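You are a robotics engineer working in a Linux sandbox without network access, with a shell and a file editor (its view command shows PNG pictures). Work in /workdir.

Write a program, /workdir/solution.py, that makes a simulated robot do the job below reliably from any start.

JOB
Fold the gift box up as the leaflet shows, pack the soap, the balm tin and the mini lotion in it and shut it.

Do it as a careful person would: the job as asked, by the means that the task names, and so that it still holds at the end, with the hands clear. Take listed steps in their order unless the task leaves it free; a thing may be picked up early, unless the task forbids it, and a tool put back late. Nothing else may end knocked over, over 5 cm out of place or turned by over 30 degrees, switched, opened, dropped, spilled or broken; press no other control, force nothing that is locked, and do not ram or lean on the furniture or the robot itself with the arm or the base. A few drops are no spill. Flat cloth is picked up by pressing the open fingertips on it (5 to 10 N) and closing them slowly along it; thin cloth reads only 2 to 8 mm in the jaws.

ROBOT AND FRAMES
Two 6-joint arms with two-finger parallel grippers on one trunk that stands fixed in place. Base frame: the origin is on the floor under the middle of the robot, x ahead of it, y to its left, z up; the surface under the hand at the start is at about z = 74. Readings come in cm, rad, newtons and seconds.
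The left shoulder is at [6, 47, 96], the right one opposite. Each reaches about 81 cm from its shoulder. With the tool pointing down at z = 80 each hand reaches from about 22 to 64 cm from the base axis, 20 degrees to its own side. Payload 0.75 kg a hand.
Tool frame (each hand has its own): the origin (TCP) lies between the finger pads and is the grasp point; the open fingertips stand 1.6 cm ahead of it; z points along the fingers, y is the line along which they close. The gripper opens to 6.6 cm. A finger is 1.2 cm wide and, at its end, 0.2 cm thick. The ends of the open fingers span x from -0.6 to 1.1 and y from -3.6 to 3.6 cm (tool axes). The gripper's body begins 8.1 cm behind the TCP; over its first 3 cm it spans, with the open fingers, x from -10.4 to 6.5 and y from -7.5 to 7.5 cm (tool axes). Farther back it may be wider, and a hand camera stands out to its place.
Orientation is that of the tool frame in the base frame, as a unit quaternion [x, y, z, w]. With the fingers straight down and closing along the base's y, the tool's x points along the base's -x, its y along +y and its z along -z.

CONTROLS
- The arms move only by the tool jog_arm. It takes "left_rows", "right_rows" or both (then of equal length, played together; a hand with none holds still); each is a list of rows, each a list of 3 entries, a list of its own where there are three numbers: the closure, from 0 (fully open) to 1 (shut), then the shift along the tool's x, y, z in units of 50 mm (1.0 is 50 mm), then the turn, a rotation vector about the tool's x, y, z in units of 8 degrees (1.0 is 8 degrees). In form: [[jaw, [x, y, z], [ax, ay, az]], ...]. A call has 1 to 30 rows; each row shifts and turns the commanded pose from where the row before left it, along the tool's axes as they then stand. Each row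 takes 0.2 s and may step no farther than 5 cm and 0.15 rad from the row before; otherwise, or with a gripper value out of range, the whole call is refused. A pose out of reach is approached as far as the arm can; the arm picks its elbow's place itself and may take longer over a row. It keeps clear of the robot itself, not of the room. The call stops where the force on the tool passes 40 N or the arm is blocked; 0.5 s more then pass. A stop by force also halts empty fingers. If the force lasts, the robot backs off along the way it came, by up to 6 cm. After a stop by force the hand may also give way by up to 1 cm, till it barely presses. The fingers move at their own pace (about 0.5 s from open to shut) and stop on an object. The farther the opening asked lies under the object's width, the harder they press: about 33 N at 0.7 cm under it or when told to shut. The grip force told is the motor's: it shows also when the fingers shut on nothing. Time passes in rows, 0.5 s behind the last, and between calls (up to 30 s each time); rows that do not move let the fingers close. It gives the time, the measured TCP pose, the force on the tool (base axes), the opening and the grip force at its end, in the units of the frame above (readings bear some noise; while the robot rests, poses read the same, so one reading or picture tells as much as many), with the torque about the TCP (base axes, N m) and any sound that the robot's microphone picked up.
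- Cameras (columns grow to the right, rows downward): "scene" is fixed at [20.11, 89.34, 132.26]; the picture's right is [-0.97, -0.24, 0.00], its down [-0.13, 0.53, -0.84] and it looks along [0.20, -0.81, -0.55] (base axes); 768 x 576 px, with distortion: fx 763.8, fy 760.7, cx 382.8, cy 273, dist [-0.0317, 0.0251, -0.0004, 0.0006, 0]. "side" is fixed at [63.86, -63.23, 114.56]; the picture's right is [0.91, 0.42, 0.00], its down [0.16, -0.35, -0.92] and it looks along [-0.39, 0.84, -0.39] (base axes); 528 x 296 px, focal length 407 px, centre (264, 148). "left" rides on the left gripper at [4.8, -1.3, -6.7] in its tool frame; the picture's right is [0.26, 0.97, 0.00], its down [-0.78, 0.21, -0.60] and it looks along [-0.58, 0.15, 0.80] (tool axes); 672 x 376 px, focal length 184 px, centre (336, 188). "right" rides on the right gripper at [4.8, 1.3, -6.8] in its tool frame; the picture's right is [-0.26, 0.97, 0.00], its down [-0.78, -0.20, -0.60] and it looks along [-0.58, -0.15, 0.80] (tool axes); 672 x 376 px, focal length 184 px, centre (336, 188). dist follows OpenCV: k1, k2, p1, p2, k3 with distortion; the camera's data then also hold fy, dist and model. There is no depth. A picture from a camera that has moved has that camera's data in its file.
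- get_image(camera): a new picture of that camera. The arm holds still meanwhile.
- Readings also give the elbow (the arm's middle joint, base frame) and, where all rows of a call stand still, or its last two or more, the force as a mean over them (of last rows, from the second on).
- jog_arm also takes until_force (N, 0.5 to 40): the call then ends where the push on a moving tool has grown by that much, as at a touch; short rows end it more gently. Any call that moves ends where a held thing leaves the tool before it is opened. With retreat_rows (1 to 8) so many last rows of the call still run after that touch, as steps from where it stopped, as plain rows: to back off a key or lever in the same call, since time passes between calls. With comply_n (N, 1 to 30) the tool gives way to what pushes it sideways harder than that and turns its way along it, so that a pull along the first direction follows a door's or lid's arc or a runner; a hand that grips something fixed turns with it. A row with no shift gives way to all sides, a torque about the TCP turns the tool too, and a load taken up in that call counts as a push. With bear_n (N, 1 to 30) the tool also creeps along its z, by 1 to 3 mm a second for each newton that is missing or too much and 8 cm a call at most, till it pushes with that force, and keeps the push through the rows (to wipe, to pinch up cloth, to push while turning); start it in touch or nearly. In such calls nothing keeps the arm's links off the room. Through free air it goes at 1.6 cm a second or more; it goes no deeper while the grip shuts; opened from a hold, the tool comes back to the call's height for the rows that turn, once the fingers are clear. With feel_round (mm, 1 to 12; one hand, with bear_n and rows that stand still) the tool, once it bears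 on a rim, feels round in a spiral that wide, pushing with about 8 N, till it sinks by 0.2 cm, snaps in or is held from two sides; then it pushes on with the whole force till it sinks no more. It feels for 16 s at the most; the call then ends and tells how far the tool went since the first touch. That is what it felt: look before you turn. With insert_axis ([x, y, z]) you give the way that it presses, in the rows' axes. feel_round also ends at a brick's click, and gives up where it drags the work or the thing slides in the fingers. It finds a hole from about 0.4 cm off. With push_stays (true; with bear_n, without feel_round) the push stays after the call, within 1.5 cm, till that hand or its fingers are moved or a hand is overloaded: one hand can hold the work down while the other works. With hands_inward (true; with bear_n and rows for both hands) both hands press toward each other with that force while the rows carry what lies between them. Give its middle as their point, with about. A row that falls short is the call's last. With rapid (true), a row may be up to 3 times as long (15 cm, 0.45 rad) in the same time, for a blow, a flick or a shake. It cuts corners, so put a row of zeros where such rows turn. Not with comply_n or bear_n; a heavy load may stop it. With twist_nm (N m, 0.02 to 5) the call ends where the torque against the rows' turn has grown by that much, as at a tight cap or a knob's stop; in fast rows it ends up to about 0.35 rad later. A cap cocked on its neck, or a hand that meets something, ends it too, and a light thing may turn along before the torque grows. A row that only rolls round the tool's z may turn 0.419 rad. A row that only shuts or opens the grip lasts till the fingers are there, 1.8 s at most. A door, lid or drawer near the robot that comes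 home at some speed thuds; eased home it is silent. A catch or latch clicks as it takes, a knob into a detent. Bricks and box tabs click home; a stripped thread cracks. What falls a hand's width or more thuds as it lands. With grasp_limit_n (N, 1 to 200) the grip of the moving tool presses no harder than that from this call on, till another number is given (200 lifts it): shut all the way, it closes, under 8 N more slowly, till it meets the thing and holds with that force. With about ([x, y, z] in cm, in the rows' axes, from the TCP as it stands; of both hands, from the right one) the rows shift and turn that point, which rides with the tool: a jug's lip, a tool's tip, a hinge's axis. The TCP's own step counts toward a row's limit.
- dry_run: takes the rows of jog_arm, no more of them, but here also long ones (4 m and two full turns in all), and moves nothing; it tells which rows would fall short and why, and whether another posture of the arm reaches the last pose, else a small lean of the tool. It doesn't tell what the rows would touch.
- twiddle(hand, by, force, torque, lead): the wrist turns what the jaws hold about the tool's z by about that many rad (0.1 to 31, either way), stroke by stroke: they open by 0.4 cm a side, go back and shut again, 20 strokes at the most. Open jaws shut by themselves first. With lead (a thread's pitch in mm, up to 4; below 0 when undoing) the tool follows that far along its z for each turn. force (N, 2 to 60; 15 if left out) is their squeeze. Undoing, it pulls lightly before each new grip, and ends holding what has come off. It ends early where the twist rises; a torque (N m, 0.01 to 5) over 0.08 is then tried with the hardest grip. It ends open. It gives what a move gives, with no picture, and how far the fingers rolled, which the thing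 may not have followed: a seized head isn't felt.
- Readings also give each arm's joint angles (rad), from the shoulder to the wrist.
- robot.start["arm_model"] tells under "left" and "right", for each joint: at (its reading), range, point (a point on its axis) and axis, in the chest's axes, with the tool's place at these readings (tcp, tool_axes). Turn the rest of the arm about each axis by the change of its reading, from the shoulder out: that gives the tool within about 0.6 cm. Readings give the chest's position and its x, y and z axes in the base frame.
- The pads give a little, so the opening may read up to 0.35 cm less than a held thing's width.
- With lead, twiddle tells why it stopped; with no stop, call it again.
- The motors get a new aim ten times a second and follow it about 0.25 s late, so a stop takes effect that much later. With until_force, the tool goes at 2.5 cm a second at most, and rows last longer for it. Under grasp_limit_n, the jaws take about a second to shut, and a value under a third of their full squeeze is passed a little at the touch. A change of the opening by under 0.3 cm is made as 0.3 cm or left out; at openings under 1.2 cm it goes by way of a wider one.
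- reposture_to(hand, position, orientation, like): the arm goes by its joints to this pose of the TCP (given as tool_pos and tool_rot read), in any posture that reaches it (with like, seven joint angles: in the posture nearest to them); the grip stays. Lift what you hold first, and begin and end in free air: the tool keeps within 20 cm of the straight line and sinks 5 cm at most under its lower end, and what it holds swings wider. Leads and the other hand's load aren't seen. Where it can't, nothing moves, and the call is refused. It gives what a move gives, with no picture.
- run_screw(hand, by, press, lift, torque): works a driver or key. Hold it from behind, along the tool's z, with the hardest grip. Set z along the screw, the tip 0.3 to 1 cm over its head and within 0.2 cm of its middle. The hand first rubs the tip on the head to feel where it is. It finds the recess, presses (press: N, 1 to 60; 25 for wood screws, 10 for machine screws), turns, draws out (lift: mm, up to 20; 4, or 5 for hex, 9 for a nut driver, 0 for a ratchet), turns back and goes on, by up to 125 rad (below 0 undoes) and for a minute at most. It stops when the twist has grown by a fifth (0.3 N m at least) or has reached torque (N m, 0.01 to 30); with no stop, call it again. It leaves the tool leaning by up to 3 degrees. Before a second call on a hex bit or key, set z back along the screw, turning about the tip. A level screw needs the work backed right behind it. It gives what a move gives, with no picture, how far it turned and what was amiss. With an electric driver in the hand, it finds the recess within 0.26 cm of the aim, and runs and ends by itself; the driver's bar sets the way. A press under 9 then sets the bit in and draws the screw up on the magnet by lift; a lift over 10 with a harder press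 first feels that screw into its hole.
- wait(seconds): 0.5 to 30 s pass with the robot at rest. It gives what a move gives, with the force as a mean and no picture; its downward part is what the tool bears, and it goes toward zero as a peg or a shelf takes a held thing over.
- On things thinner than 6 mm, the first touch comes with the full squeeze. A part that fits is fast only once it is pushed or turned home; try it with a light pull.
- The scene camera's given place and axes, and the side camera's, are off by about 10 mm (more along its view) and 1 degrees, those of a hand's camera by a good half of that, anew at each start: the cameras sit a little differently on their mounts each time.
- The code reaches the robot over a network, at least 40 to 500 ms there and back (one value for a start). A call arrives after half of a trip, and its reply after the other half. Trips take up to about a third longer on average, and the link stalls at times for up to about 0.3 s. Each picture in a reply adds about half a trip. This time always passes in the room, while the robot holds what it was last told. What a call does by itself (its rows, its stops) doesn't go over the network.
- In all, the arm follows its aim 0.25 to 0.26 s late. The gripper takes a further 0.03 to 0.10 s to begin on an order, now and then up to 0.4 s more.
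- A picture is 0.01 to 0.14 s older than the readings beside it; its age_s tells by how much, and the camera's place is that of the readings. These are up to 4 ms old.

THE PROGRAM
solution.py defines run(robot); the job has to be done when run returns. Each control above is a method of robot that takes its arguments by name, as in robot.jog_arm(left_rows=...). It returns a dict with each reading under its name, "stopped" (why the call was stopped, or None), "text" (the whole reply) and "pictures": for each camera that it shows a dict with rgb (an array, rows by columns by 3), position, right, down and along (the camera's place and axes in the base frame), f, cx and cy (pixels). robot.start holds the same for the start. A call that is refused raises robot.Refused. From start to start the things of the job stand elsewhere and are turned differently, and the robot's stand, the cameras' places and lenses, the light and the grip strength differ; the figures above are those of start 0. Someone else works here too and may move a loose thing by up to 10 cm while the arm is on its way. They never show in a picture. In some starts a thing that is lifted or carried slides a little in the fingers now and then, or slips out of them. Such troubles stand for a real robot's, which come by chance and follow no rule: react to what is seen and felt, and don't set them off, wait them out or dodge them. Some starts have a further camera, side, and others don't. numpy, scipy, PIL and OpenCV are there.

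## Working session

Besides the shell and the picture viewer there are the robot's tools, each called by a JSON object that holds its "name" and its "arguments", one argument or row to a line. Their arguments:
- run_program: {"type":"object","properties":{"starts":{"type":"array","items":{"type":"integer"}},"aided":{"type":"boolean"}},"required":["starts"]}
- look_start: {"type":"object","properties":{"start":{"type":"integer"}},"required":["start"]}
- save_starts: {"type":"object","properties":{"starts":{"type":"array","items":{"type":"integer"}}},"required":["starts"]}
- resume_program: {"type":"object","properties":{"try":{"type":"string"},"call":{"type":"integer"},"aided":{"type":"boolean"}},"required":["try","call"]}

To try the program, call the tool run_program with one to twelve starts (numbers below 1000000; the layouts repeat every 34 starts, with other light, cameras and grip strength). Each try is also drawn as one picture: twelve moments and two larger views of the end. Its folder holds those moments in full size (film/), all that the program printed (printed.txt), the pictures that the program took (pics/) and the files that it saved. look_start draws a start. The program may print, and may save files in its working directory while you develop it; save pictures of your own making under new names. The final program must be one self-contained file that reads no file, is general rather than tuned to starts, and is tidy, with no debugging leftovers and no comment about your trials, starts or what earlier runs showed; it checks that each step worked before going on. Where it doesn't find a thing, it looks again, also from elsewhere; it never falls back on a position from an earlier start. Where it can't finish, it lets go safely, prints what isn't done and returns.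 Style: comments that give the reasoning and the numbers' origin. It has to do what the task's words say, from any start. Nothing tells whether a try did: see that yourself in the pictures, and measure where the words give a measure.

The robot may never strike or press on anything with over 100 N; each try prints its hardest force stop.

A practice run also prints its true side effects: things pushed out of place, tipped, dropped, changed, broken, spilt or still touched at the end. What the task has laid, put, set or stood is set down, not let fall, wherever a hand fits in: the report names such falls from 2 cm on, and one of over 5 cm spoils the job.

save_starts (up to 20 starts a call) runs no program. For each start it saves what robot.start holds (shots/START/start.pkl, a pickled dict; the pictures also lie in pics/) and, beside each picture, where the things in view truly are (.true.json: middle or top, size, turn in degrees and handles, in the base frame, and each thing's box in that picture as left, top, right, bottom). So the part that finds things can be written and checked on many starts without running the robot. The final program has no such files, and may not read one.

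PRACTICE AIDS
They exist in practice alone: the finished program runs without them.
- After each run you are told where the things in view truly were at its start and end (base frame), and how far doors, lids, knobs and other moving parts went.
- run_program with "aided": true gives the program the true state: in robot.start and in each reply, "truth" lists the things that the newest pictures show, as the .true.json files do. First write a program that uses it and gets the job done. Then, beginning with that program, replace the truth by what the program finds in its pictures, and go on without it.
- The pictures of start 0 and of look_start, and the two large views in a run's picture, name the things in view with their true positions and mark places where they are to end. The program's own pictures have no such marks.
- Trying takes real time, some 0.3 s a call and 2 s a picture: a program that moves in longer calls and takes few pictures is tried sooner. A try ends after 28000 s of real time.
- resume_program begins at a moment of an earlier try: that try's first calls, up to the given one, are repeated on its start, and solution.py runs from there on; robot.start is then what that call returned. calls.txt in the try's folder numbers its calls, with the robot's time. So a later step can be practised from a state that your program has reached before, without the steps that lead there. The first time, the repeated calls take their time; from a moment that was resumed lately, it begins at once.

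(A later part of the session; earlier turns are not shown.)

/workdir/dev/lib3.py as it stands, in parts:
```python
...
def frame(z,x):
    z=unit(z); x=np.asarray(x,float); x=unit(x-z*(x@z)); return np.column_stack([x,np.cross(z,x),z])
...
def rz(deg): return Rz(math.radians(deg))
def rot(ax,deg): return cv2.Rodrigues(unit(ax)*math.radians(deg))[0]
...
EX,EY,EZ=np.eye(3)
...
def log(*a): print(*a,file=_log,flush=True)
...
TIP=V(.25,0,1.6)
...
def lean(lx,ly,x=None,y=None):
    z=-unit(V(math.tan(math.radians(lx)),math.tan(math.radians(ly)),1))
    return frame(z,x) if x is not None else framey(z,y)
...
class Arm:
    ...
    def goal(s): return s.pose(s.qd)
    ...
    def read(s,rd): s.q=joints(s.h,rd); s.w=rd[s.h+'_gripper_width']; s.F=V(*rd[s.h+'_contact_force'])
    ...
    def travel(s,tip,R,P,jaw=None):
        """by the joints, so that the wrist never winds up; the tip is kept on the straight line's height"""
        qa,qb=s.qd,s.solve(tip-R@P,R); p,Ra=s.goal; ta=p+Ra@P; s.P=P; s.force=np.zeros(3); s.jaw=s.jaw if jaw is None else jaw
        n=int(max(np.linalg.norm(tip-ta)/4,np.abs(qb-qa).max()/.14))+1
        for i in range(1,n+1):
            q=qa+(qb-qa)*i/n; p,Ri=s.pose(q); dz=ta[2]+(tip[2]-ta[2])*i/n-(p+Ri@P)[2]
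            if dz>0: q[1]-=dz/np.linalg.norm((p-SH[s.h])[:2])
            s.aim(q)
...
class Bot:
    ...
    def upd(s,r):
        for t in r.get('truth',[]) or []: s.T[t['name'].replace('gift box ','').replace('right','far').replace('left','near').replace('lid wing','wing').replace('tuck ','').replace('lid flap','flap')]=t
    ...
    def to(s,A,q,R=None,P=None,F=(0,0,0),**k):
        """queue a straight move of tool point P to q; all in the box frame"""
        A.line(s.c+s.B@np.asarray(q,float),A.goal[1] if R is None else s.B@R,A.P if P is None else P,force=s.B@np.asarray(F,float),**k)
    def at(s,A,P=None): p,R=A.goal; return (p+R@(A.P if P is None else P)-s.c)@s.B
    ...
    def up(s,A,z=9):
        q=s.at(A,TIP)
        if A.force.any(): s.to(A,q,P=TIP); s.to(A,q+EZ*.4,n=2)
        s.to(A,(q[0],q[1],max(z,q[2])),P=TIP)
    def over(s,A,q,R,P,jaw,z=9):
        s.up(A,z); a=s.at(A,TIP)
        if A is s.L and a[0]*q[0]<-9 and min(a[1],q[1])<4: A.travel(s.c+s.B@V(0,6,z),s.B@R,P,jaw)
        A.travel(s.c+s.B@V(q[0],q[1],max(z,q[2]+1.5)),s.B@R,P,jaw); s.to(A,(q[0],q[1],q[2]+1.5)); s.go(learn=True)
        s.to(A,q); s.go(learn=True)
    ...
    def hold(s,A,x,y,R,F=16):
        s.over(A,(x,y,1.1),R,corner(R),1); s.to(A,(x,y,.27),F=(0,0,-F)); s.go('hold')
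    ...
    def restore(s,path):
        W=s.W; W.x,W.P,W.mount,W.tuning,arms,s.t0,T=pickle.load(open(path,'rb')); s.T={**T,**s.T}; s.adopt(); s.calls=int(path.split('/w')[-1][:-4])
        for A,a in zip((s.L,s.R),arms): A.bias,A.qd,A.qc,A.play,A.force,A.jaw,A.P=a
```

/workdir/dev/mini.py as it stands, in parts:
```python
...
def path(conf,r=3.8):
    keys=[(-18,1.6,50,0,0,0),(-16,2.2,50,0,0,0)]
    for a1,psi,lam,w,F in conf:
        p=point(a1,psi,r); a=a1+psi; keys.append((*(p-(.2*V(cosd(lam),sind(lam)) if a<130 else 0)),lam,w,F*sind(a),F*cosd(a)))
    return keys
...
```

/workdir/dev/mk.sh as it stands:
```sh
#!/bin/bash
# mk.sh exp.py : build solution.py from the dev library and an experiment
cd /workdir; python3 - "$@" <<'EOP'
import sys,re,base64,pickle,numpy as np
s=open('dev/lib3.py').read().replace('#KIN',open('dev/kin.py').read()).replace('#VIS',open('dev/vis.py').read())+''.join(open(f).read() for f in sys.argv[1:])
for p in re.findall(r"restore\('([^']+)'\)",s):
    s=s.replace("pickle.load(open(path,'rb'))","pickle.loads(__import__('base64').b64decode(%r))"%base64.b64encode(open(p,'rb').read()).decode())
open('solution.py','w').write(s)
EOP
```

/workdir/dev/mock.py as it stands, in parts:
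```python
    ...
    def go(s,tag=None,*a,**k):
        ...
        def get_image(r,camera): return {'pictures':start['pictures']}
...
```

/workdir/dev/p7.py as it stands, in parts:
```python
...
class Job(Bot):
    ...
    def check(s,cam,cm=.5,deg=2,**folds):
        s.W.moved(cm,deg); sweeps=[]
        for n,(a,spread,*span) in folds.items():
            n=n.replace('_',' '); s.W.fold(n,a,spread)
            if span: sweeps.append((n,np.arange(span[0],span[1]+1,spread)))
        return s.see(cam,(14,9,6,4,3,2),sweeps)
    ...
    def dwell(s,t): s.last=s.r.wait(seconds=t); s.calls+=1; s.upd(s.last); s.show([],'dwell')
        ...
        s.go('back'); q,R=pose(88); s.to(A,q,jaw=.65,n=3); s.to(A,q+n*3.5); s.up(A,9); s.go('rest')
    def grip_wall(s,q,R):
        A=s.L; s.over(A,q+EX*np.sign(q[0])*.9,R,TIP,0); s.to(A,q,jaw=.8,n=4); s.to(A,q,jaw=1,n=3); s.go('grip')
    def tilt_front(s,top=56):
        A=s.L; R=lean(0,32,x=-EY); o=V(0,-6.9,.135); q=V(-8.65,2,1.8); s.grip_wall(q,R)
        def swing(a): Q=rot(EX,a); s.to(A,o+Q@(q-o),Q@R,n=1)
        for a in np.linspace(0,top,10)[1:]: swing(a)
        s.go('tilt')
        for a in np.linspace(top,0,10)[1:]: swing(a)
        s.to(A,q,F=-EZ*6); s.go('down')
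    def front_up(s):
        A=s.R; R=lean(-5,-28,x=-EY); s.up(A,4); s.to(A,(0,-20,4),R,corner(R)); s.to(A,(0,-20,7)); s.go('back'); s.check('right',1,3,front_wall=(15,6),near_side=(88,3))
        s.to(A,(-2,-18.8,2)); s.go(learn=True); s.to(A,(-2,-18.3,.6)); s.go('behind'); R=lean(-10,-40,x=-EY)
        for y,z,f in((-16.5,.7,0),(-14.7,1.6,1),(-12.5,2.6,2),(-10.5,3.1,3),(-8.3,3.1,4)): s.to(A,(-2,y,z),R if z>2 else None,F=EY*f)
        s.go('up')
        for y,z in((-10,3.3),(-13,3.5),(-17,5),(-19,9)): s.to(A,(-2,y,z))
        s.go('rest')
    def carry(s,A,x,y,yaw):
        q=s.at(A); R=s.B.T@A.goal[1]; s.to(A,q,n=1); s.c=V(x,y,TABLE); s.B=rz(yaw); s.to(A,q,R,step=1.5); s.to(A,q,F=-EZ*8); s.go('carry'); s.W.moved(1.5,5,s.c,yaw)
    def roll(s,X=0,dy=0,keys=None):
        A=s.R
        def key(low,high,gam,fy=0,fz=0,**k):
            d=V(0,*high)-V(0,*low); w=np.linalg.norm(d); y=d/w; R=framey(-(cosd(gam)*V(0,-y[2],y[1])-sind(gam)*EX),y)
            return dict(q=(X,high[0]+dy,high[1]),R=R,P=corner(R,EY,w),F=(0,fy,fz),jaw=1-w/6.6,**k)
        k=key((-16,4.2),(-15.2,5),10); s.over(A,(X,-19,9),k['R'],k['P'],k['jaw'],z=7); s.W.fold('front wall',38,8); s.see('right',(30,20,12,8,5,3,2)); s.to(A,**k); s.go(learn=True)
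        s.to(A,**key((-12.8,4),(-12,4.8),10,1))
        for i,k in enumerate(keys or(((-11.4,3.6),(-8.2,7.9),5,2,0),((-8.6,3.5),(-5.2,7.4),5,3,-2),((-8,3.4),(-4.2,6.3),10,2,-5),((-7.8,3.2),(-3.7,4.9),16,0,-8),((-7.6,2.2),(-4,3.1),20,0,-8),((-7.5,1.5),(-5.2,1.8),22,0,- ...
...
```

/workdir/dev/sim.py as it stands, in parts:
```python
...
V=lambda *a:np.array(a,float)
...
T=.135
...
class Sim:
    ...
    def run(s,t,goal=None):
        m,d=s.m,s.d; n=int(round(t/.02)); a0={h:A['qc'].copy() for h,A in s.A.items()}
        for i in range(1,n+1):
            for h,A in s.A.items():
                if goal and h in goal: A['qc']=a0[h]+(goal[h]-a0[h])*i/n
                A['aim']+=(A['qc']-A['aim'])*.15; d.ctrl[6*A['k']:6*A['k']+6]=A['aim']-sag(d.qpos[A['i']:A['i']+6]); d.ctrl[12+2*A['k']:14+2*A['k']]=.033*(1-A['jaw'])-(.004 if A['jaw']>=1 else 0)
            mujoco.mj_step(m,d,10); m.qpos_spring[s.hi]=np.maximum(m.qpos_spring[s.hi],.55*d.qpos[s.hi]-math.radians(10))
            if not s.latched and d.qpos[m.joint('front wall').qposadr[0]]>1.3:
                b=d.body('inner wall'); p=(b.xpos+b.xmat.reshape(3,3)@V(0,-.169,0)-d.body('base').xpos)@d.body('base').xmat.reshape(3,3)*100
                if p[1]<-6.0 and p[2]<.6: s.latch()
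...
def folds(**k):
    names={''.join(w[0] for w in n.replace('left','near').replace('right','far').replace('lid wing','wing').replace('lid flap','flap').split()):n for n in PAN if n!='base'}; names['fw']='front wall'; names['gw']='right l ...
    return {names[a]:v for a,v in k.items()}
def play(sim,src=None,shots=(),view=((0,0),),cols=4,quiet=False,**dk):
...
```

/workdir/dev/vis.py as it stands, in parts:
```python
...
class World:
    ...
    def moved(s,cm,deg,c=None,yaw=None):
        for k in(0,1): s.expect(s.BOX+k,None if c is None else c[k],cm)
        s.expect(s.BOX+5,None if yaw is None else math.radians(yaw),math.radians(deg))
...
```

```bash
cd /workdir; python3 - <<'E'
s=open('dev/p7.py').read()
s=s[:s.index("    def grip_wall(")]+'''    def grip_wall(s,q,R):
        A=s.L; s.over(A,q+EX*np.sign(q[0])*.3,R,TIP,.4); s.to(A,q,jaw=1,n=4); s.go('grip')
    def tilt_front(s,top=64):
        A=s.L; R=rot(EY,-4)@lean(0,32,x=-EY); o=V(0,-6.9,.135); q=V(-8.77,.8,1.9); s.grip_wall(q,R)
        def swing(a): Q=rot(EX,a); s.to(A,o+Q@(q-o),Q@R,n=1)
        for a in np.linspace(0,top,12)[1:]: swing(a)
        s.go('tilt'); s.dwell(6)
        for a in np.linspace(top,0,12)[1:]: swing(a)
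        s.go('down'); x=s.at(s.R)[0]
        for y,z in((-15.3,.6),(-15,2.5),(-14.6,4.3),(-16,6),(-18,9)): s.to(s.R,(x,y,z),step=1)
        s.go('flap')
    def carry(s,A,x,y,yaw):
        q=s.at(A); R=s.B.T@A.goal[1]; s.c=V(x,y,TABLE); s.B=rz(yaw); s.to(A,q,R,step=1.5); s.go('carry'); s.W.moved(1,3,s.c,yaw)
        s.to(A,q,jaw=.5,n=3); s.to(A,q+R[:,2]*-5); s.up(A,9); s.go('free')
    ROLL=((-14.3,3.8,48,.8,1.2,.1),(-10.7,6,48,1.1,2.4,1.1),(-7.6,7.3,45,2.2,3.5,.7),(-5.4,7.8,33,3.6,3.4,-.9),(-4.5,6.5,22,4.4,1.7,-5.2),(-4.3,4.9,13,4.8,.4,-7.7),(-4,3.5,5,4.4,-2.8,-7.2),(-4.5,1.8,5,3.8,-6.1,-4.5))
    def roll(s):
        A=s.R
        def key(y,z,lam,w,fy=0,fz=0):
            R=rot(EX,lam)@rot(EY,-np.interp(lam,(5,45),(22,10)))@frame(-EZ,-EX)
            return dict(q=(0,y,z),R=R,P=V(.25,np.sign(R[1,1])*w/2,1.6),F=(0,fy,fz),jaw=1-w/6.6)
        k=key(-18.5,3.8,48,.8); s.over(A,(0,-18.5,7),k['R'],k['P'],k['jaw']); s.to(A,**k); s.go(learn=True)
        for i,k in enumerate(s.ROLL): s.to(A,**key(*k),n=5); s.go(f'K{i+1}')
        s.to(A,**key(-6.1,1.3,3,1),n=5); s.go('K9'); s.to(A,(0,-6.56,1.3),P=TIP,jaw=1,n=4); s.go('K10')
        s.to(A,s.at(A),jaw=.5,n=3); s.go('open'); s.up(A,9); s.go('up')
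'''
open('dev/p7.py','w').write(s)
E
cat > dev/e25.py <<'E'
def run(robot):
    b=Job(robot); L,R=b.L,b.R; b.restore('runs/036_start33/w149.pkl')
    if not R.force.any(): b.hold(R,3,-15.3,lean(-3,-42,x=-EY),18)
    b.tilt_front(); b.up(R,12); R.travel(V(36,-8,88),R.goal[1],TIP); b.go(); b.carry(L,39,12,0); b.check('left',1,3,front_wall=(30,8),near_side=(82,4))
    b.hold(L,0,3,lean(3,38,x=-EY),20); b.roll(); b.up(L,9); b.go(); b.check('left',front_wall=(90,3),wall_top=(90,3),inner_wall=(90,3),near_side=(88,3),far_side=(88,3))
E
dev/mk.sh dev/p7.py dev/e25.py; python3 dev/mock.py 33; rm -f w*.pkl; cat > /tmp/s1.py <<'E'
import sys; sys.path.insert(0,'/workdir/dev')
from sim import *
e=(86,170); play(Sim((41,21,-1),folds(fs=(81,160),ns=(81,160),ffe=e,nfe=e,fbe=e,nbe=e),mu=(.4,.4)),shots=('tilt','flap','K1','K4','K6','K8','K10','up'),view=((0,0),),at=(0,-2,7),scale=10)
E
python3 /tmp/s1.py | sed 's/[nf][bf]e=8[5-9] //g' | cut -c1-170
```

```text
33 149 None {'lext': 1.5}
33 152 tilt {'gg': 1.7} 10/11 [ -0. -14.  16.]
33 164 None {'rsoap': 1.9}
33 165 K1 {'rsoap': 1.9}
33 168 K4 {'rq4': 1.9}
#3 hold r 2.9,-15.4,0.3 e -0.1,-0.1,-0.0 F -16,-19,30 | 0.0,0.0,0.0 fs=79 ns=79 
       inner wall/RF-1:6 inner wall/RF1:14
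#6 grip l -8.8,0.8,1.9 e -0.1,-0.0,-0.0 F -13,5,11 w0.2 | -0.0,0.1,0.2 fbe=84 ffe=84 fs=78 nbe=84 nfe=84 ns=85 
       ns/LF-1:32 ns/LF1:34 inner wall/RF-1:5 inner wall/RF1:14
#7 tilt l -8.8,-4.7,8.0 e -0.1,0.5,0.2 F -12,21,8 w0.2 | -0.1,-3.4,0.5 T60 bw=-3 fbe=84 ffe=84 fs=78 fw=56 nbe=84 ns=85 wt=4 
       ns/LF-1:32 ns/LF1:34 inner wall/RF-1:5 inner wall/RF1:14
#8 dwell | -0.1,-3.5,0.7 T60 bw=-3 fbe=84 ffe=84 fs=78 fw=55 nbe=84 nfe=84 ns=85 wt=4 
       ns/LF-1:32 ns/LF1:34 inner wall/RF-1:5 inner wall/RF1:14
#9 down l -9.0,0.6,2.0 e -0.2,-0.2,0.1 F 0,-2,15 w0.2 | -0.1,-0.0,0.9 fbe=84 ffe=84 fs=78 nbe=84 ns=84 
       ns/LF-1:32 ns/LF1:34 inner wall/RF-1:5 inner wall/RF1:14
#10 flap r 3.0,-18.0,9.0 e -0.0,0.0,-0.0 F 13,14,-6 | 0.0,0.3,1.8 fbe=84 ffe=84 fs=78 fw=19 nbe=84 nfe=84 ns=83 
       ns/LF-1:33 ns/LF1:33
#12 carry l -8.7,0.8,1.9 e 0.1,-0.0,0.0 F -9,10,8 w0.2 | 0.2,0.6,2.9 T2 bw=-3 fbe=84 ffe=84 fs=78 fw=21 nbe=84 nfe=84 ns=82 
       ns/LF-1:33 ns/LF1:33
#13 free l -9.0,3.4,9.1 e 0.1,-0.1,0.1 F 1,-2,-13 w3.3 | 0.2,0.6,2.9 fbe=84 ffe=84 fs=78 fw=21 nbe=84 nfe=84 ns=81 
#16 hold l -0.0,3.2,0.3 e -0.0,0.2,-0.0 F -8,7,34 | 0.0,-0.0,0.0 fbe=84 ffe=84 fs=78 fw=21 nbe=84 nfe=84 ns=79 
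       base/LF-1:24
#20 K1 r -0.2,-14.1,3.9 e -0.2,0.2,0.1 F -12,-11,8 w0.8 | 0.0,-0.0,0.0 fbe=84 ffe=84 fs=78 fw=25 nbe=84 nfe=84 ns=78 
       base/LF-1:23
#21 K2 r -0.1,-10.6,6.0 e -0.1,0.1,0.0 F -11,-13,5 w1.1 | 0.0,-0.0,0.0 fbe=84 ffe=84 fs=78 fw=48 iw=3 nbe=84 nfe=84 ns=78 wt=5 
       base/LF-1:23 inner wall/RF-1:2
#22 K3 r 0.0,-7.5,7.4 e 0.0,0.1,0.1 F -12,-18,6 w2.2 | 0.0,-0.0,0.0 fbe=84 ffe=84 fs=78 fw=69 iw=3 nbe=84 nfe=84 ns=78 wt=6 
       base/LF-1:24 inner wall/RF-1:4
#23 K4 r 0.0,-5.6,7.6 e 0.0,-0.2,-0.2 F -12,-21,5 w3.6 | 0.0,-0.0,0.0 fbe=84 fs=78 fw=74 iw=3 nbe=84 ns=78 wt=6 
       base/LF-1:21 inner wall/RF-1:4
#24 K5 r 0.5,-4.9,7.0 e 0.5,-0.4,0.5 F -7,-15,16 w4.4 | 0.0,0.1,0.1 fbe=84 fs=78 fw=68 nbe=84 ns=78 
       base/LF-1:28 wall top/RF-1:2 inner wall/RF-1:1
#25 K6 r -0.4,-5.3,3.0 e -0.4,-1.0,-1.9 F -13,-23,5 w4.8 | 0.0,0.1,0.1 fbe=84 fs=78 fw=50 iw=9 nbe=84 ns=78 wt=11 
       base/LF-1:25 inner wall/RF-1:1
#26 K7 r 0.3,-5.6,1.5 e 0.3,-1.6,-2.0 F -16,-30,6 w4.4 | 0.0,0.1,0.1 fbe=84 fs=78 fw=53 iw=11 nbe=84 ns=78 wt=13 
       base/LF-1:22 inner wall/RF-1:1
#27 K8 r 0.5,-6.4,0.8 e 0.5,-1.9,-1.0 F -6,-6,14 w3.9 | 0.1,0.1,0.2 fbe=84 fs=78 fw=44 iw=17 nbe=84 ns=78 wt=21 
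       base/LF-1:26 right rail/inner wall:9 inner wall/RF-1:8
#28 K9 r 1.2,-7.2,1.8 e 1.2,-1.1,0.5 F -17,-33,12 w2.8 | 0.3,0.3,1.6 fbe=84 fs=78 fw=62 iw=4 nbe=84 ns=78 wt=12 
       base/LF-1:26 right rail/inner wall:8 right cam/inner wall:62 inner wall/RF-1:67
#29 K10 r 1.2,-7.7,1.8 e 1.2,-1.1,0.5 F -15,-29,11 w2.7 | 0.3,0.3,1.7 fbe=84 ffe=84 fs=78 fw=63 iw=3 nbe=84 nfe=84 ns=78 wt=11 
       base/LF-1:28 right rail/inner wall:9 right cam/inner wall:63 inner wall/RF-1:67
#30 open r 1.1,-7.4,1.7 e 1.1,-0.9,0.4 F -12,-26,9 w3.4 | 0.3,0.3,1.7 fbe=84 ffe=84 fs=78 fw=57 iw=9 nbe=84 nfe=84 ns=78 wt=15 
       base/LF-1:27 right rail/inner wall:5 inner wall/RF-1:6
#31 up r 0.4,-7.1,8.8 e 0.4,-0.5,-0.2 F 0,-2,-7 w3.3 | 0.3,0.3,1.7 fbe=84 ffe=84 fs=78 fw=65 iw=11 nbe=84 nfe=84 ns=78 wt=17 
       base/LF-1:26 inner wall/RF-1:2
```

```bash
cd /workdir; sed -i 's/top=64/top=74/; s/lean(0,32,x=-EY); o=V(0,-6.9/lean(0,36,x=-EY); o=V(0,-6.9/; s/q=V(-8.77,.8,1.9)/q=V(-8.77,0,1.9)/; s/ROLL=((-14.3,3.8,48,.8,1.2,.1),(-10.7,6,48,1.1/ROLL=((-14.3,3.6,46,0,1.2,.1),(-10.7,6,46,0/; s/key(-18.5,3.8,48,.8)/key(-18,3.6,46,0)/; s/(-15.3,.6),(-15,2.5),(-14.6,4.3),(-16,6),(-18,9)/(-15,.6),(-14.8,2.5),(-14,4.5),(-13.6,5.6),(-15.5,7),(-17,10)/' dev/p7.py; sed -i 's/if not R.force.any(): b.hold(R,3,-15.3,lean(-3,-42,x=-EY),18)/b.over(L,(-9,0,8),lean(0,36,x=-EY),TIP,.4); b.hold(R,5.5,-15,lean(0,-40,x=-EY),18); b.check("left")/' dev/e25.py;  dev/mk.sh dev/p7.py dev/e25.py; python3 dev/mock.py 33; rm -f w*.pkl; python3 /tmp/s1.py | sed 's/[nf][bf]e=8[3-9] //g' | cut -c1-170 | grep -v "^  *base/LF-1:..$"
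```

```text
33 149 None {'lext': 1.5}
33 173 K4 {'rq4': 1.9}
#5 hold r 5.4,-15.1,0.3 e -0.1,-0.1,-0.0 F -22,-23,29 | 0.0,0.0,0.0 fs=78 ns=78 
       inner wall/RF-1:11 inner wall/RF1:10
#8 grip l -8.9,-0.0,1.9 e -0.1,-0.0,-0.0 F -12,4,12 w0.2 | -0.1,0.1,0.5 fs=78 ns=85 
       ns/LF-1:32 ns/LF1:34 inner wall/RF-1:10 inner wall/RF1:9
#9 tilt l -8.9,-6.4,7.5 e -0.2,0.3,0.2 F -13,23,8 w0.2 | -0.2,-4.5,1.5 T69 bw=-3 fs=78 fw=65 ns=84 wt=3 
       ns/LF-1:32 ns/LF1:34 inner wall/RF-1:9 inner wall/RF1:9
#10 dwell | -0.2,-4.5,1.8 T68 bw=-3 fs=78 fw=64 ns=83 wt=4 
       ns/LF-1:32 ns/LF1:34 inner wall/RF-1:10 inner wall/RF1:10
#11 down l -9.0,-0.3,2.0 e -0.2,-0.3,0.1 F 1,-3,14 w0.2 | -0.1,-0.0,1.2 T1 fs=78 ns=84 
       ns/LF-1:33 ns/LF1:33 inner wall/RF-1:10 inner wall/RF1:10
#12 flap r 5.5,-17.0,10.0 e -0.0,0.0,-0.0 F 17,18,-4 | -0.0,0.5,2.3 T1 fs=78 fw=25 ns=83 
       ns/LF-1:33 ns/LF1:33
#14 carry l -8.8,0.0,1.9 e 0.0,0.0,-0.0 F -6,8,12 w0.2 | 0.0,0.7,3.2 T5 bw=-6 fs=78 fw=25 l=-3 nbe=79 ns=82 
       ns/LF-1:33 ns/LF1:33
#15 free l -8.9,2.8,9.1 e 0.1,-0.1,0.1 F 2,-4,-13 w3.3 | -0.0,0.7,3.3 fs=78 fw=25 nbe=80 ns=81 
#18 hold l -0.0,3.2,0.3 e -0.0,0.2,-0.0 F -8,8,35 | 0.0,-0.0,0.0 fs=78 fw=26 nbe=81 ns=79 
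#22 K1 r -0.1,-14.2,3.6 e -0.1,0.1,0.0 F -12,-11,7 | 0.0,-0.0,0.0 fs=78 fw=35 iw=3 nbe=82 ns=78 wt=3 
#23 K2 r -0.1,-10.6,5.9 e -0.1,0.1,-0.1 F -5,-8,-4 | 0.0,-0.0,0.0 fs=78 fw=56 iw=8 nbe=82 ns=78 wt=10 
       base/LF-1:23 inner wall/RF1:2
#24 K3 r -0.1,-7.5,7.4 e -0.1,0.1,0.1 F -12,-17,5 w2.2 | 0.0,-0.0,-0.1 fs=78 fw=81 iw=9 nbe=82 ns=78 wt=14 
       base/LF-1:21 inner wall/RF1:3
#25 K4 r -0.0,-5.3,7.8 e -0.0,0.1,0.0 F -12,-20,5 w3.6 | 0.1,0.0,0.0 ffe=91 fs=78 fw=89 iw=17 nbe=82 nfe=91 ns=78 wt=23 
       base/LF-1:25 inner wall/RF1:3
#26 K5 r -0.0,-4.5,6.5 e -0.0,0.0,-0.0 F -12,-21,9 w4.4 | 0.1,0.1,0.0 fs=79 fw=84 iw=37 ns=79 wt=44 
       base/LF-1:26 inner wall/RF1:5
#27 K6 r -0.1,-4.3,4.8 e -0.1,0.0,-0.1 F -13,-22,12 w4.8 | 0.1,0.1,0.0 fs=84 fw=84 iw=55 ns=84 wt=59 
       base/LF-1:24 far front ear/inner wall:3 near front ear/inner wall:3 inner wall/RF1:7
#28 K7 r -0.0,-4.1,3.2 e -0.0,-0.1,-0.3 F -16,-27,11 w4.4 | 0.1,0.1,0.0 fs=86 fw=86 iw=69 ns=86 wt=69 
       base/LF-1:25 far front ear/front wall:1 far front ear/inner wall:3 near front ear/front wall:1 near front ear/inner wall:3 inner wall/RF1:6
#29 K8 r 0.0,-4.8,1.5 e 0.0,-0.3,-0.3 F -0,6,10 w3.9 | 0.1,0.0,0.0 fs=87 fw=88 iw=83 ns=87 wt=78 
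       base/LF-1:23 far front ear/front wall:1 far front ear/wall top:2 far front ear/inner wall:5 near front ear/front wall:1 near front ear/wall top:2 near front ear/in
#30 K9 r -0.1,-6.1,1.3 e -0.1,0.0,-0.0 F -17,-30,6 w1.0 | 0.1,0.0,0.0 ffe=90 fs=88 fw=90 iw=90 nfe=90 ns=88 wt=90 ['click']
#31 K10 r -0.1,-6.6,1.2 e -0.1,-0.0,-0.1 F -15,-28,6 w0.8 | 0.1,0.0,0.0 fs=88 fw=90 iw=91 ns=88 wt=91 
       base/LF-1:25 far front ear/front wall:1 far front ear/wall top:1 far front ear/inner wall:12 near front ear/front wall:1 near front ear/wall top:1 near front ear/i
#32 open r -0.1,-6.6,1.2 e -0.1,-0.0,-0.1 F -15,-27,5 w3.3 | 0.1,0.0,0.0 fs=88 fw=90 iw=90 ns=88 wt=90 
#33 up r -0.1,-6.5,9.0 e -0.1,0.1,-0.0 F -0,-0,-6 w3.3 | 0.1,0.0,0.0 fs=88 fw=90 iw=90 ns=88 wt=90 
```

{"name": "resume_program", "arguments": {
  "try": "runs/036_start33",
  "call": 149,
  "aided": true
}}

```text
start 33: the program ran to its end; ended at 375 s after 37 calls; force stops 0; side effects: none; picture: runs/037_start33/film.png
truly, at the start (base frame, cm): gift box middle [36.6, 10.9, 74.1], turned -13.0 degrees; soap middle [41.5, -20.7, 75.9], turned 107.0 degrees; gift box inside top [36.7, 11.1, 74.3], turned -13.0 degrees; balm tin middle [50.0, -18.1, 75.8], turned 91.0 degrees; mini lotion middle [58.8, -17.5, 75.9], turned -174.0 degrees; gift box front wall middle [34.5, 1.8, 74.1], turned to -0.0 degrees (shut 90.0, open 0.0); gift box left side middle [25.9, 13.5, 74.1], turned to 0.0 degrees (shut 90.0, open 0.0); gift box wall top middle [33.8, -0.8, 74.1], turned to -0.0 degrees (shut 90.0, open 0.0); gift box back wall middle [38.8, 20.0, 74.1], turned to -0.0 degrees (shut 90.0, open 0.0); gift box left front ear middle [23.7, 4.2, 74.1], turned to -0.0 degrees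 (shut 90.0, open 0.0); gift box inner wall middle [33.2, -3.5, 74.1], turned to 0.0 degrees (shut 90.0, open 0.0); gift box left back ear middle [28.0, 22.5, 74.1], turned to 0.0 degrees (shut 90.0, open 0.0); gift box right side middle [47.4, 8.4, 74.1], turned to 0.0 degrees (shut 90.0, open 0.0); gift box right front ear middle [45.2, -0.9, 74.1], turned to -0.0 degrees (shut 90.0, open 0.0); gift box right back ear middle [49.5, 17.4, 74.1], turned to 0.0 degrees (shut 90.0, open 0.0); gift box lid middle [40.8, 28.5, 74.1], turned to -0.0 degrees (shut 90.0, open 0.0)
truly, at the end (base frame, cm): gift box middle [38.7, 12.1, 74.2], turned 0.0 degrees; soap middle [41.5, -20.7, 75.9], turned 107.0 degrees; gift box inside top [38.7, 12.3, 74.3], turned 0.0 degrees; balm tin middle [50.0, -18.1, 75.8], turned 91.0 degrees; mini lotion middle [58.8, -17.5, 75.9], turned -174.0 degrees; gift box left front ear middle [32.8, 5.3, 76.7], turned to 86.1 degrees (shut 90.0, open 0.0); gift box left back ear middle [32.5, 18.9, 76.7], turned to 86.2 degrees (shut 90.0, open 0.0); gift box right back ear middle [45.0, 18.9, 76.9], turned to 86.5 degrees (shut 90.0, open 0.0); gift box front wall middle [38.7, 2.9, 74.6], turned to 11.6 degrees (shut 90.0, open 0.0); gift box right front ear middle [44.9, 5.4, 77.0], turned to 85.0 degrees (shut 90.0, open 0.0); gift box wall top middle [38.8, 0.2, 75.2], turned to 0.0 degrees (shut 90.0, open 0.0); gift box back wall middle [38.6, 21.5, 74.2], turned to -0.0 degrees (shut 90.0, open 0.0); gift box inner wall middle [38.8, -2.5, 75.7], turned to 0.2 degrees (shut 90.0, open 0.0); gift box left side middle [29.9, 12.1, 76.6], turned to 86.2 degrees (shut 90.0, open 0.0); gift box right side middle [47.7, 12.2, 76.5], turned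 to 81.3 degrees (shut 90.0, open 0.0); gift box lid middle [38.6, 30.3, 74.1], turned to -0.0 degrees (shut 90.0, open 0.0)
truly, parts that move: gift box front wall turns from 90 (shut) to 0 (open) degrees: -0 at the start, -5.7 to 70.5 on the way, 11.6 at the end; gift box left side turns from 90 (shut) to 0 (open) degrees: 0 at the start, 0 to 87.1 on the way, 86.2 at the end; gift box wall top turns from 90 (shut) to 0 (open) degrees: -0 at the start, -0.6 to 2.3 on the way, 0 at the end; gift box back wall turns from 90 (shut) to 0 (open) degrees: -0 at the start, -1.2 to 0.3 on the way, -0 at the end; gift box left front ear turns from 90 (shut) to 0 (open) degrees: -0 at the start, -9.5 to 151 on the way, 86.1 at the end; gift box inner wall turns from 90 (shut) to 0 (open) degrees: 0 at the start, 0 to 3.8 on the way, 0.2 at the end; gift box left back ear turns from 90 (shut) to 0 (open) degrees: 0 at the start, -9.9 to 149.4 on the way, 86.2 at the end; gift box right side turns from 90 (shut) to 0 (open) degrees: 0 at the start, 0 to 84.4 on the way, 81.3 at the end
```

```bash
cd /workdir; cat $(dev/L)/log.txt | sed 's/[nf][bf]e=8[3-9] //g'
```

```text
#154 hold r 5.8,-15.3,0.2 e 0.3,-0.3,-0.1 F -4,-8,25 | -0.1,0.2,-0.3 fs=82 ns=81 
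#155 see left n0 0.64 fs=83 fbe=96 ns=78 nbe=91 | -0.1,0.2,-0.3 fs=82 ns=81
#158 grip l -8.8,0.1,1.8 e -0.1,0.1,-0.1 F -3,1,3 | -0.1,0.2,-0.3 fs=82 ns=86 
#159 tilt l -8.9,-6.5,7.4 e -0.1,0.2,0.1 F -2,4,2 | -0.4,-4.7,0.7 T73 fs=81 fw=70 ns=86 
#160 dwell | -0.4,-4.7,0.7 T73 fs=81 fw=70 ns=86 
#161 down l -8.9,0.2,1.8 e -0.1,0.2,-0.1 F 1,0,3 | -0.1,0.2,-0.3 fs=81 ns=86 
#162 flap r 5.3,-17.0,9.1 e -0.2,0.0,-0.9 F 5,5,-2 | -0.2,0.2,-0.3 fs=81 fw=12 ns=87 
#164 carry l -8.9,0.1,1.9 e -0.1,0.1,0.0 F -2,3,1 | -0.2,0.2,0.0 fs=81 fw=12 ns=86 
#165 free l -9.1,3.0,9.0 e -0.1,0.0,0.0 F -1,-1,-2 w3.3 | -0.2,0.2,0.0 fs=81 fw=12 ns=86 
#166 see left n100 0.91 fs=83 fbe=94 ns=90 nbe=91 fw=30 | 0.2,0.0,-0.2 fs=81 fw=12 ns=86
#169 hold l -0.0,3.2,0.1 e -0.0,0.2,-0.2 F -4,4,22 | 0.2,0.0,-0.2 fs=81 fw=12 ns=86 
#173 K1 r -0.2,-14.1,3.9 e -0.2,0.2,0.3 F -4,-2,1 | 0.2,0.0,-0.2 fs=81 fw=12 ns=86 
#174 K2 r -0.5,-10.3,6.2 e -0.5,0.4,0.2 F -1,-1,-1 | 0.2,0.0,-0.2 fs=81 fw=12 ns=86 
#175 K3 r -0.5,-7.1,7.7 e -0.5,0.5,0.4 F -2,-3,1 w2.2 | 0.2,0.0,-0.2 fs=81 fw=12 ns=86 
#176 K4 r -0.8,-5.0,7.8 e -0.8,0.4,-0.0 F -2,-3,1 w3.6 | 0.2,0.0,-0.2 fs=81 fw=12 ns=86 
#177 K5 r -0.9,-4.9,5.3 e -0.9,-0.4,-1.2 F -2,-5,1 w4.2 | 0.2,0.0,-0.2 fs=81 fw=12 ns=86 
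#178 K6 r -0.7,-5.2,3.2 e -0.7,-0.9,-1.7 F -3,-5,1 w4.8 | 0.2,0.0,-0.2 fs=81 fw=12 ns=86 
#179 K7 r -0.1,-5.5,1.7 e -0.1,-1.5,-1.8 F -1,-5,1 w4.5 | 0.2,0.0,-0.2 fs=81 fw=12 ns=86 
#180 K8 r -0.0,-5.8,0.7 e -0.0,-1.3,-1.1 F -1,-0,3 w4.0 | 0.2,0.0,-0.2 fs=81 ns=86 
#181 K9 r -0.2,-6.2,1.3 e -0.2,-0.1,0.0 F -4,-6,1 w1.0 | 0.2,0.0,-0.2 fs=81 fw=12 ns=86 
#182 K10 r -0.1,-6.6,1.4 e -0.1,-0.1,0.1 F -4,-6,1 | 0.2,0.0,-0.2 fs=81 fw=12 ns=86 
#183 open r -0.0,-6.5,1.5 e -0.0,0.1,0.2 F 0,1,1 w3.3 | 0.2,0.0,-0.2 fs=81 fw=12 ns=86 
#184 up r -0.3,-6.7,8.7 e -0.3,-0.1,-0.3 F 0,1,-2 w3.3 | 0.2,0.0,-0.2 fs=81 fw=12 ns=86 
#186 see left n121 0.97 fs=85 fbe=93 ns=87 nbe=91 fw=95 wt=90 iw=90 | 0.0,-0.1,-0.3 fs=81 fw=12 ns=86
```

```bash
cd /workdir; python3 - <<'E'
s=open('dev/p7.py').read()
a=s.index("        for a in np.linspace(top,0,12)"); b=s.index("    def carry(")
s=s[:a]+'''        for a in np.linspace(top,36,7)[1:]: swing(a)
        s.go('half'); x=s.at(s.R)[0]; s.up(s.R,3); s.to(s.R,(x,-18,11)); s.go('flap')
        for a in np.linspace(36,0,7)[1:]: swing(a)
        s.go('down')
'''+s[b:]
open('dev/p7.py','w').write(s)
s=open('dev/sim.py').read()
s=s.replace("m.qpos_spring[s.hi]=np.maximum(m.qpos_spring[s.hi],.55*d.qpos[s.hi]-math.radians(10))","m.qpos_spring[s.hi]=np.minimum(np.maximum(m.qpos_spring[s.hi],.55*d.qpos[s.hi]-math.radians(8)),d.qpos[s.hi]+math.radians(10))")
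open('dev/sim.py','w').write(s)
E
sed -i "s#036_start33/w149#037_start33/w155#; s/b.over(L,(-9,0,8),lean(0,36,x=-EY),TIP,.4); b.hold(R,5.5,-15,lean(0,-40,x=-EY),18); b.check(\"left\")/if not R.force.any(): b.hold(R,5.5,-15,lean(0,-40,x=-EY),18)/" dev/e25.py; dev/mk.sh dev/p7.py dev/e25.py; python3 dev/mock.py 33; rm -f w*.pkl
```

```text
33 175 K4 {'rq4': 1.9}
```

{"name": "resume_program", "arguments": {
  "try": "runs/037_start33",
  "call": 155,
  "aided": true
}}

```text
start 33: the program ran to its end; ended at 375 s after 32 calls; force stops 0; side effects: none; picture: runs/038_start33/film.png
truly, at the start (base frame, cm): gift box middle [36.6, 10.9, 74.1], turned -13.0 degrees; soap middle [41.5, -20.7, 75.9], turned 107.0 degrees; gift box inside top [36.7, 11.1, 74.3], turned -13.0 degrees; balm tin middle [50.0, -18.1, 75.8], turned 91.0 degrees; mini lotion middle [58.8, -17.5, 75.9], turned -174.0 degrees; gift box front wall middle [34.5, 1.8, 74.1], turned to -0.0 degrees (shut 90.0, open 0.0); gift box left side middle [25.9, 13.5, 74.1], turned to 0.0 degrees (shut 90.0, open 0.0); gift box wall top middle [33.8, -0.8, 74.1], turned to -0.0 degrees (shut 90.0, open 0.0); gift box back wall middle [38.8, 20.0, 74.1], turned to -0.0 degrees (shut 90.0, open 0.0); gift box left front ear middle [23.7, 4.2, 74.1], turned to -0.0 degrees (shut 90.0, open 0.0); gift box inner wall middle [33.2, -3.5, 74.1], turned to 0.0 degrees (shut 90.0, open 0.0); gift box left back ear middle [28.0, 22.5, 74.1], turned to 0.0 degrees (shut 90.0, open 0.0); gift box right side middle [47.4, 8.4, 74.1], turned to 0.0 degrees (shut 90.0, open 0.0); gift box right front ear middle [45.2, -0.9, 74.1], turned to -0.0 degrees (shut 90.0, open 0.0); gift box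 right back ear middle [49.5, 17.4, 74.1], turned to 0.0 degrees (shut 90.0, open 0.0); gift box lid middle [40.8, 28.5, 74.1], turned to -0.0 degrees (shut 90.0, open 0.0)
truly, at the end (base frame, cm): gift box middle [38.9, 11.7, 74.1], turned -1.0 degrees; soap middle [41.5, -20.7, 75.9], turned 107.0 degrees; gift box inside top [38.9, 11.9, 74.3], turned -1.0 degrees; balm tin middle [50.0, -18.1, 75.8], turned 91.0 degrees; mini lotion middle [58.8, -17.5, 75.9], turned -174.0 degrees; gift box inner wall middle [38.8, 3.7, 80.0], turned to 34.4 degrees (shut 90.0, open 0.0); gift box wall top middle [38.8, 1.8, 78.2], turned to 54.7 degrees (shut 90.0, open 0.0); gift box front wall middle [38.8, 3.2, 76.0], turned to 49.8 degrees (shut 90.0, open 0.0); gift box left front ear middle [33.0, 5.1, 76.7], turned to 87.2 degrees (shut 90.0, open 0.0); gift box left back ear middle [33.0, 18.5, 76.7], turned to 86.1 degrees (shut 90.0, open 0.0); gift box right back ear middle [45.2, 18.4, 76.8], turned to 86.4 degrees (shut 90.0, open 0.0); gift box right front ear middle [44.8, 4.9, 76.8], turned to 86.1 degrees (shut 90.0, open 0.0); gift box back wall middle [39.1, 21.0, 74.2], turned to 0.2 degrees (shut 90.0, open 0.0); gift box left side middle [30.2, 11.8, 76.6], turned to 87.7 degrees (shut 90.0, open 0.0); gift box right side middle [47.8, 11.6, 76.6], turned to 84.9 degrees (shut 90.0, open 0.0); gift box lid middle [39.2, 29.8, 74.2], turned to -0.3 degrees (shut 90.0, open 0.0)
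truly, parts that move: gift box front wall turns from 90 (shut) to 0 (open) degrees: -0 at the start, -0.4 to 91.5 on the way, 49.8 at the end; gift box left side turns from 90 (shut) to 0 (open) degrees: 0 at the start, 0 to 90.1 on the way, 87.7 at the end; gift box wall top turns from 90 (shut) to 0 (open) degrees: -0 at the start, -0.2 to 97.3 on the way, 54.7 at the end; gift box back wall turns from 90 (shut) to 0 (open) degrees: -0 at the start, -1.2 to 1.2 on the way, 0.2 at the end; gift box left front ear turns from 90 (shut) to 0 (open) degrees: -0 at the start, -0 to 107.5 on the way, 87.2 at the end; gift box inner wall turns from 90 (shut) to 0 (open) degrees: 0 at the start, 0 to 64.7 on the way, 34.4 at the end; gift box left back ear turns from 90 (shut) to 0 (open) degrees: 0 at the start, 0 to 86.2 on the way, 86.1 at the end; gift box right side turns from 90 (shut) to 0 (open) degrees: 0 at the start, 0 to 90.1 on the way, 84.9 at the end
```

```bash
cd /workdir; cat $(dev/L)/log.txt | sed 's/[nf][bf]e=8[3-9] //g'
```

```text
#158 grip l -8.8,-0.0,2.0 e -0.0,-0.0,0.1 F -2,2,2 | -0.1,0.2,-0.3 fs=82 ns=86 
#159 tilt l -8.9,-6.7,7.4 e -0.2,-0.0,0.2 F -1,1,3 | -0.4,-4.7,0.7 T72 fs=82 fw=69 ns=85 
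#160 dwell | -0.4,-4.7,0.7 T72 fs=82 fw=69 ns=85 
#161 half l -9.1,-2.4,5.6 e -0.3,-0.0,0.0 F 5,-4,-2 | -0.3,-1.1,0.7 T34 fs=81 fw=32 ns=85 
#162 flap r 5.3,-17.8,10.1 e -0.2,0.2,-0.9 F 5,4,-2 | -0.4,-0.9,0.7 T34 fs=81 fw=34 ns=86 
#163 down l -8.9,-0.0,2.1 e -0.2,-0.0,0.2 F 0,0,5 | -0.2,0.0,-0.3 T1 fs=81 fw=34 ns=86 
#165 carry l -8.7,-0.0,2.1 e 0.1,-0.0,0.2 F -1,4,6 | 0.1,0.1,0.0 T1 fs=81 fw=34 ns=86 
#166 free l -9.4,2.8,9.2 e -0.3,-0.1,0.2 F -1,-1,-3 w3.3 | 0.1,0.1,0.0 fs=81 fw=34 ns=86 
#167 see left n112 0.84 fs=83 fbe=93 ns=90 nbe=91 fw=30 | 0.3,0.1,0.7 fs=81 fw=34 ns=86
#170 hold l -0.1,3.2,0.1 e -0.1,0.2,-0.1 F -6,6,25 | 0.3,0.1,0.7 fs=81 fw=34 ns=86 
#174 K1 r -0.2,-14.1,3.8 e -0.2,0.2,0.2 F -1,-2,1 | 0.3,-0.0,0.7 fs=81 fw=37 ns=86 
#175 K2 r -0.3,-10.5,6.1 e -0.3,0.2,0.1 F -1,-2,1 | 0.3,-0.0,0.7 fs=81 fw=61 iw=3 ns=86 wt=3 
#176 K3 r -0.2,-7.3,7.6 e -0.2,0.3,0.3 F -2,-4,1 w2.2 | 0.3,-0.0,0.7 fs=81 fw=88 iw=3 ns=86 wt=4 
#177 K4 r -0.1,-5.6,7.7 e -0.1,-0.2,-0.1 F -3,-8,3 w3.5 | 0.3,-0.0,0.7 ffe=98 fs=81 fw=92 iw=12 nfe=108 ns=85 wt=17 
#178 K5 r -0.1,-4.4,6.8 e -0.1,0.1,0.3 F 0,-2,6 w4.4 | 0.3,-0.0,0.7 ffe=97 fs=81 fw=91 iw=12 nfe=100 ns=85 wt=46 
#179 K6 r -0.1,-4.4,4.7 e -0.1,-0.1,-0.2 F -1,-3,8 w4.8 | 0.3,-0.0,0.7 fs=90 fw=84 iw=13 ns=90 wt=93 
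#180 K7 r -0.1,-4.4,3.3 e -0.1,-0.4,-0.2 F -2,-3,8 w4.4 | 0.3,-0.0,0.7 ffe=90 fs=90 fw=88 iw=37 nfe=90 ns=90 wt=97 
#181 K8 r -0.1,-5.0,1.6 e -0.1,-0.5,-0.2 F -0,3,7 w3.8 | 0.3,-0.0,0.7 ffe=90 fs=90 fw=89 iw=61 nfe=90 ns=90 wt=97 
#182 K9 r -0.2,-5.8,1.7 e -0.2,0.3,0.4 F -2,-6,2 w2.0 | 0.3,-0.3,-0.3 ffe=90 fs=90 fw=89 iw=64 nfe=90 ns=90 wt=96 
#183 K10 r -0.2,-6.4,1.7 e -0.2,0.2,0.4 F -3,-7,2 w2.0 | 0.3,-0.3,-0.3 ffe=90 fs=90 fw=89 iw=65 nfe=90 ns=90 wt=95 
#184 open r -0.2,-6.3,1.9 e -0.2,0.3,0.6 F -1,-1,2 w3.3 | 0.3,-0.3,-0.3 ffe=90 fs=90 fw=88 iw=56 nfe=90 ns=90 wt=94 
#185 up r -0.5,-6.6,8.7 e -0.5,-0.0,-0.3 F 1,1,-3 w3.3 | 0.3,-0.3,-0.3 fs=85 fw=50 iw=34 ns=88 wt=55 
#187 see left n106 0.94 fs=89 fbe=93 ns=88 nbe=91 fw=96 wt=90 iw=90 | -0.1,-0.1,-0.3 fs=85 fw=50 iw=34 ns=88 wt=55
```

```bash
cd /workdir; grep -n "" runs/038_start33/calls.txt | tail -8; cat >> dev/lib3.py <<'E'
def snap(b,name,cam):
    r=b.r.get_image(camera=cam); b.calls+=1; b.upd(r); cv2.imwrite(name+'.png',r['pictures'][cam]['rgb'][...,::-1])
E
cat > dev/e26.py <<'E'
def run(robot):
    b=Job(robot); L,R=b.L,b.R; b.restore('runs/038_start33/w167.pkl')
    b.hold(L,0,3,lean(3,38,x=-EY),20); b.roll()
E
python3 - <<'E'
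s=open('dev/p7.py').read()
s=s.replace("""s.go('K10')
""","""s.go('K10')
        log(s.last['right_grip_force']); snap(s,'a','left'); snap(s,'b','right')
        for lam in(10,18,25):
            k=key(-6.3,1.5,lam,0); s.to(A,k['q'],k['R'],TIP,n=4); s.go(f'lam{lam}')
        snap(s,'c','left')
""")
open('dev/p7.py','w').write(s)
E
dev/mk.sh dev/p7.py dev/e26.py
```

```text
180:180 363.8 s jog_arm
181:181 365.6 s jog_arm
182:182 367.2 s jog_arm
183:183 368.7 s jog_arm
184:184 370.9 s jog_arm
185:185 372.3 s jog_arm
186:186 374.9 s jog_arm
187:187 374.9 s get_image
```

{"name": "resume_program", "arguments": {
  "try": "runs/038_start33",
  "call": 167,
  "aided": true
}}

```text
start 33: the program ran to its end; ended at 376 s after 24 calls; force stops 0; side effects: gift is still touched; picture: runs/039_start33/film.png
truly, at the start (base frame, cm): gift box middle [36.6, 10.9, 74.1], turned -13.0 degrees; soap middle [41.5, -20.7, 75.9], turned 107.0 degrees; gift box inside top [36.7, 11.1, 74.3], turned -13.0 degrees; balm tin middle [50.0, -18.1, 75.8], turned 91.0 degrees; mini lotion middle [58.8, -17.5, 75.9], turned -174.0 degrees; gift box front wall middle [34.5, 1.8, 74.1], turned to -0.0 degrees (shut 90.0, open 0.0); gift box left side middle [25.9, 13.5, 74.1], turned to 0.0 degrees (shut 90.0, open 0.0); gift box wall top middle [33.8, -0.8, 74.1], turned to -0.0 degrees (shut 90.0, open 0.0); gift box back wall middle [38.8, 20.0, 74.1], turned to -0.0 degrees (shut 90.0, open 0.0); gift box left front ear middle [23.7, 4.2, 74.1], turned to -0.0 degrees (shut 90.0, open 0.0); gift box inner wall middle [33.2, -3.5, 74.1], turned to 0.0 degrees (shut 90.0, open 0.0); gift box left back ear middle [28.0, 22.5, 74.1], turned to 0.0 degrees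 (shut 90.0, open 0.0); gift box right side middle [47.4, 8.4, 74.1], turned to 0.0 degrees (shut 90.0, open 0.0); gift box right front ear middle [45.2, -0.9, 74.1], turned to -0.0 degrees (shut 90.0, open 0.0); gift box right back ear middle [49.5, 17.4, 74.1], turned to 0.0 degrees (shut 90.0, open 0.0); gift box lid middle [40.8, 28.5, 74.1], turned to -0.0 degrees (shut 90.0, open 0.0)
truly, at the end (base frame, cm): gift box middle [38.9, 11.8, 74.1], turned -1.0 degrees; soap middle [41.5, -20.7, 75.9], turned 107.0 degrees; gift box inside top [38.9, 12.0, 74.3], turned -1.0 degrees; balm tin middle [50.0, -18.1, 75.8], turned 91.0 degrees; mini lotion middle [58.8, -17.5, 75.9], turned -174.0 degrees; gift box inner wall middle [38.8, 4.2, 79.2], turned to 57.6 degrees (shut 90.0, open 0.0); gift box back wall middle [39.0, 21.1, 74.2], turned to 0.4 degrees (shut 90.0, open 0.0); gift box left back ear middle [32.9, 18.6, 76.6], turned to 86.0 degrees (shut 90.0, open 0.0); gift box right back ear middle [45.1, 18.5, 76.8], turned to 86.4 degrees (shut 90.0, open 0.0); gift box wall top middle [38.8, 1.9, 78.2], turned to 54.2 degrees (shut 90.0, open 0.0); gift box front wall middle [38.8, 3.3, 76.0], turned to 50.3 degrees (shut 90.0, open 0.0); gift box left front ear middle [33.0, 5.1, 76.7], turned to 87.3 degrees (shut 90.0, open 0.0); gift box left side middle [30.1, 11.9, 76.6], turned to 87.8 degrees (shut 90.0, open 0.0); gift box right side middle [47.8, 11.7, 76.6], turned to 84.9 degrees (shut 90.0, open 0.0); gift box right front ear middle [44.8, 5.0, 76.8], turned to 86.1 degrees (shut 90.0, open 0.0); gift box lid middle [39.1, 29.9, 74.2], turned to -0.5 degrees (shut 90.0, open 0.0)
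truly, parts that move: gift box front wall turns from 90 (shut) to 0 (open) degrees: -0 at the start, -0.2 to 91.5 on the way, 50.3 at the end; gift box left side turns from 90 (shut) to 0 (open) degrees: 0 at the start, 0 to 90 on the way, 87.8 at the end; gift box wall top turns from 90 (shut) to 0 (open) degrees: -0 at the start, -0.2 to 97.4 on the way, 54.2 at the end; gift box back wall turns from 90 (shut) to 0 (open) degrees: -0 at the start, -1.2 to 1.2 on the way, 0.4 at the end; gift box left front ear turns from 90 (shut) to 0 (open) degrees: -0 at the start, -0 to 107.5 on the way, 87.3 at the end; gift box inner wall turns from 90 (shut) to 0 (open) degrees: 0 at the start, 0 to 106.2 on the way, 57.6 at the end; gift box left back ear turns from 90 (shut) to 0 (open) degrees: 0 at the start, 0 to 86.2 on the way, 86 at the end; gift box right side turns from 90 (shut) to 0 (open) degrees: 0 at the start, 0 to 90 on the way, 84.9 at the end
```

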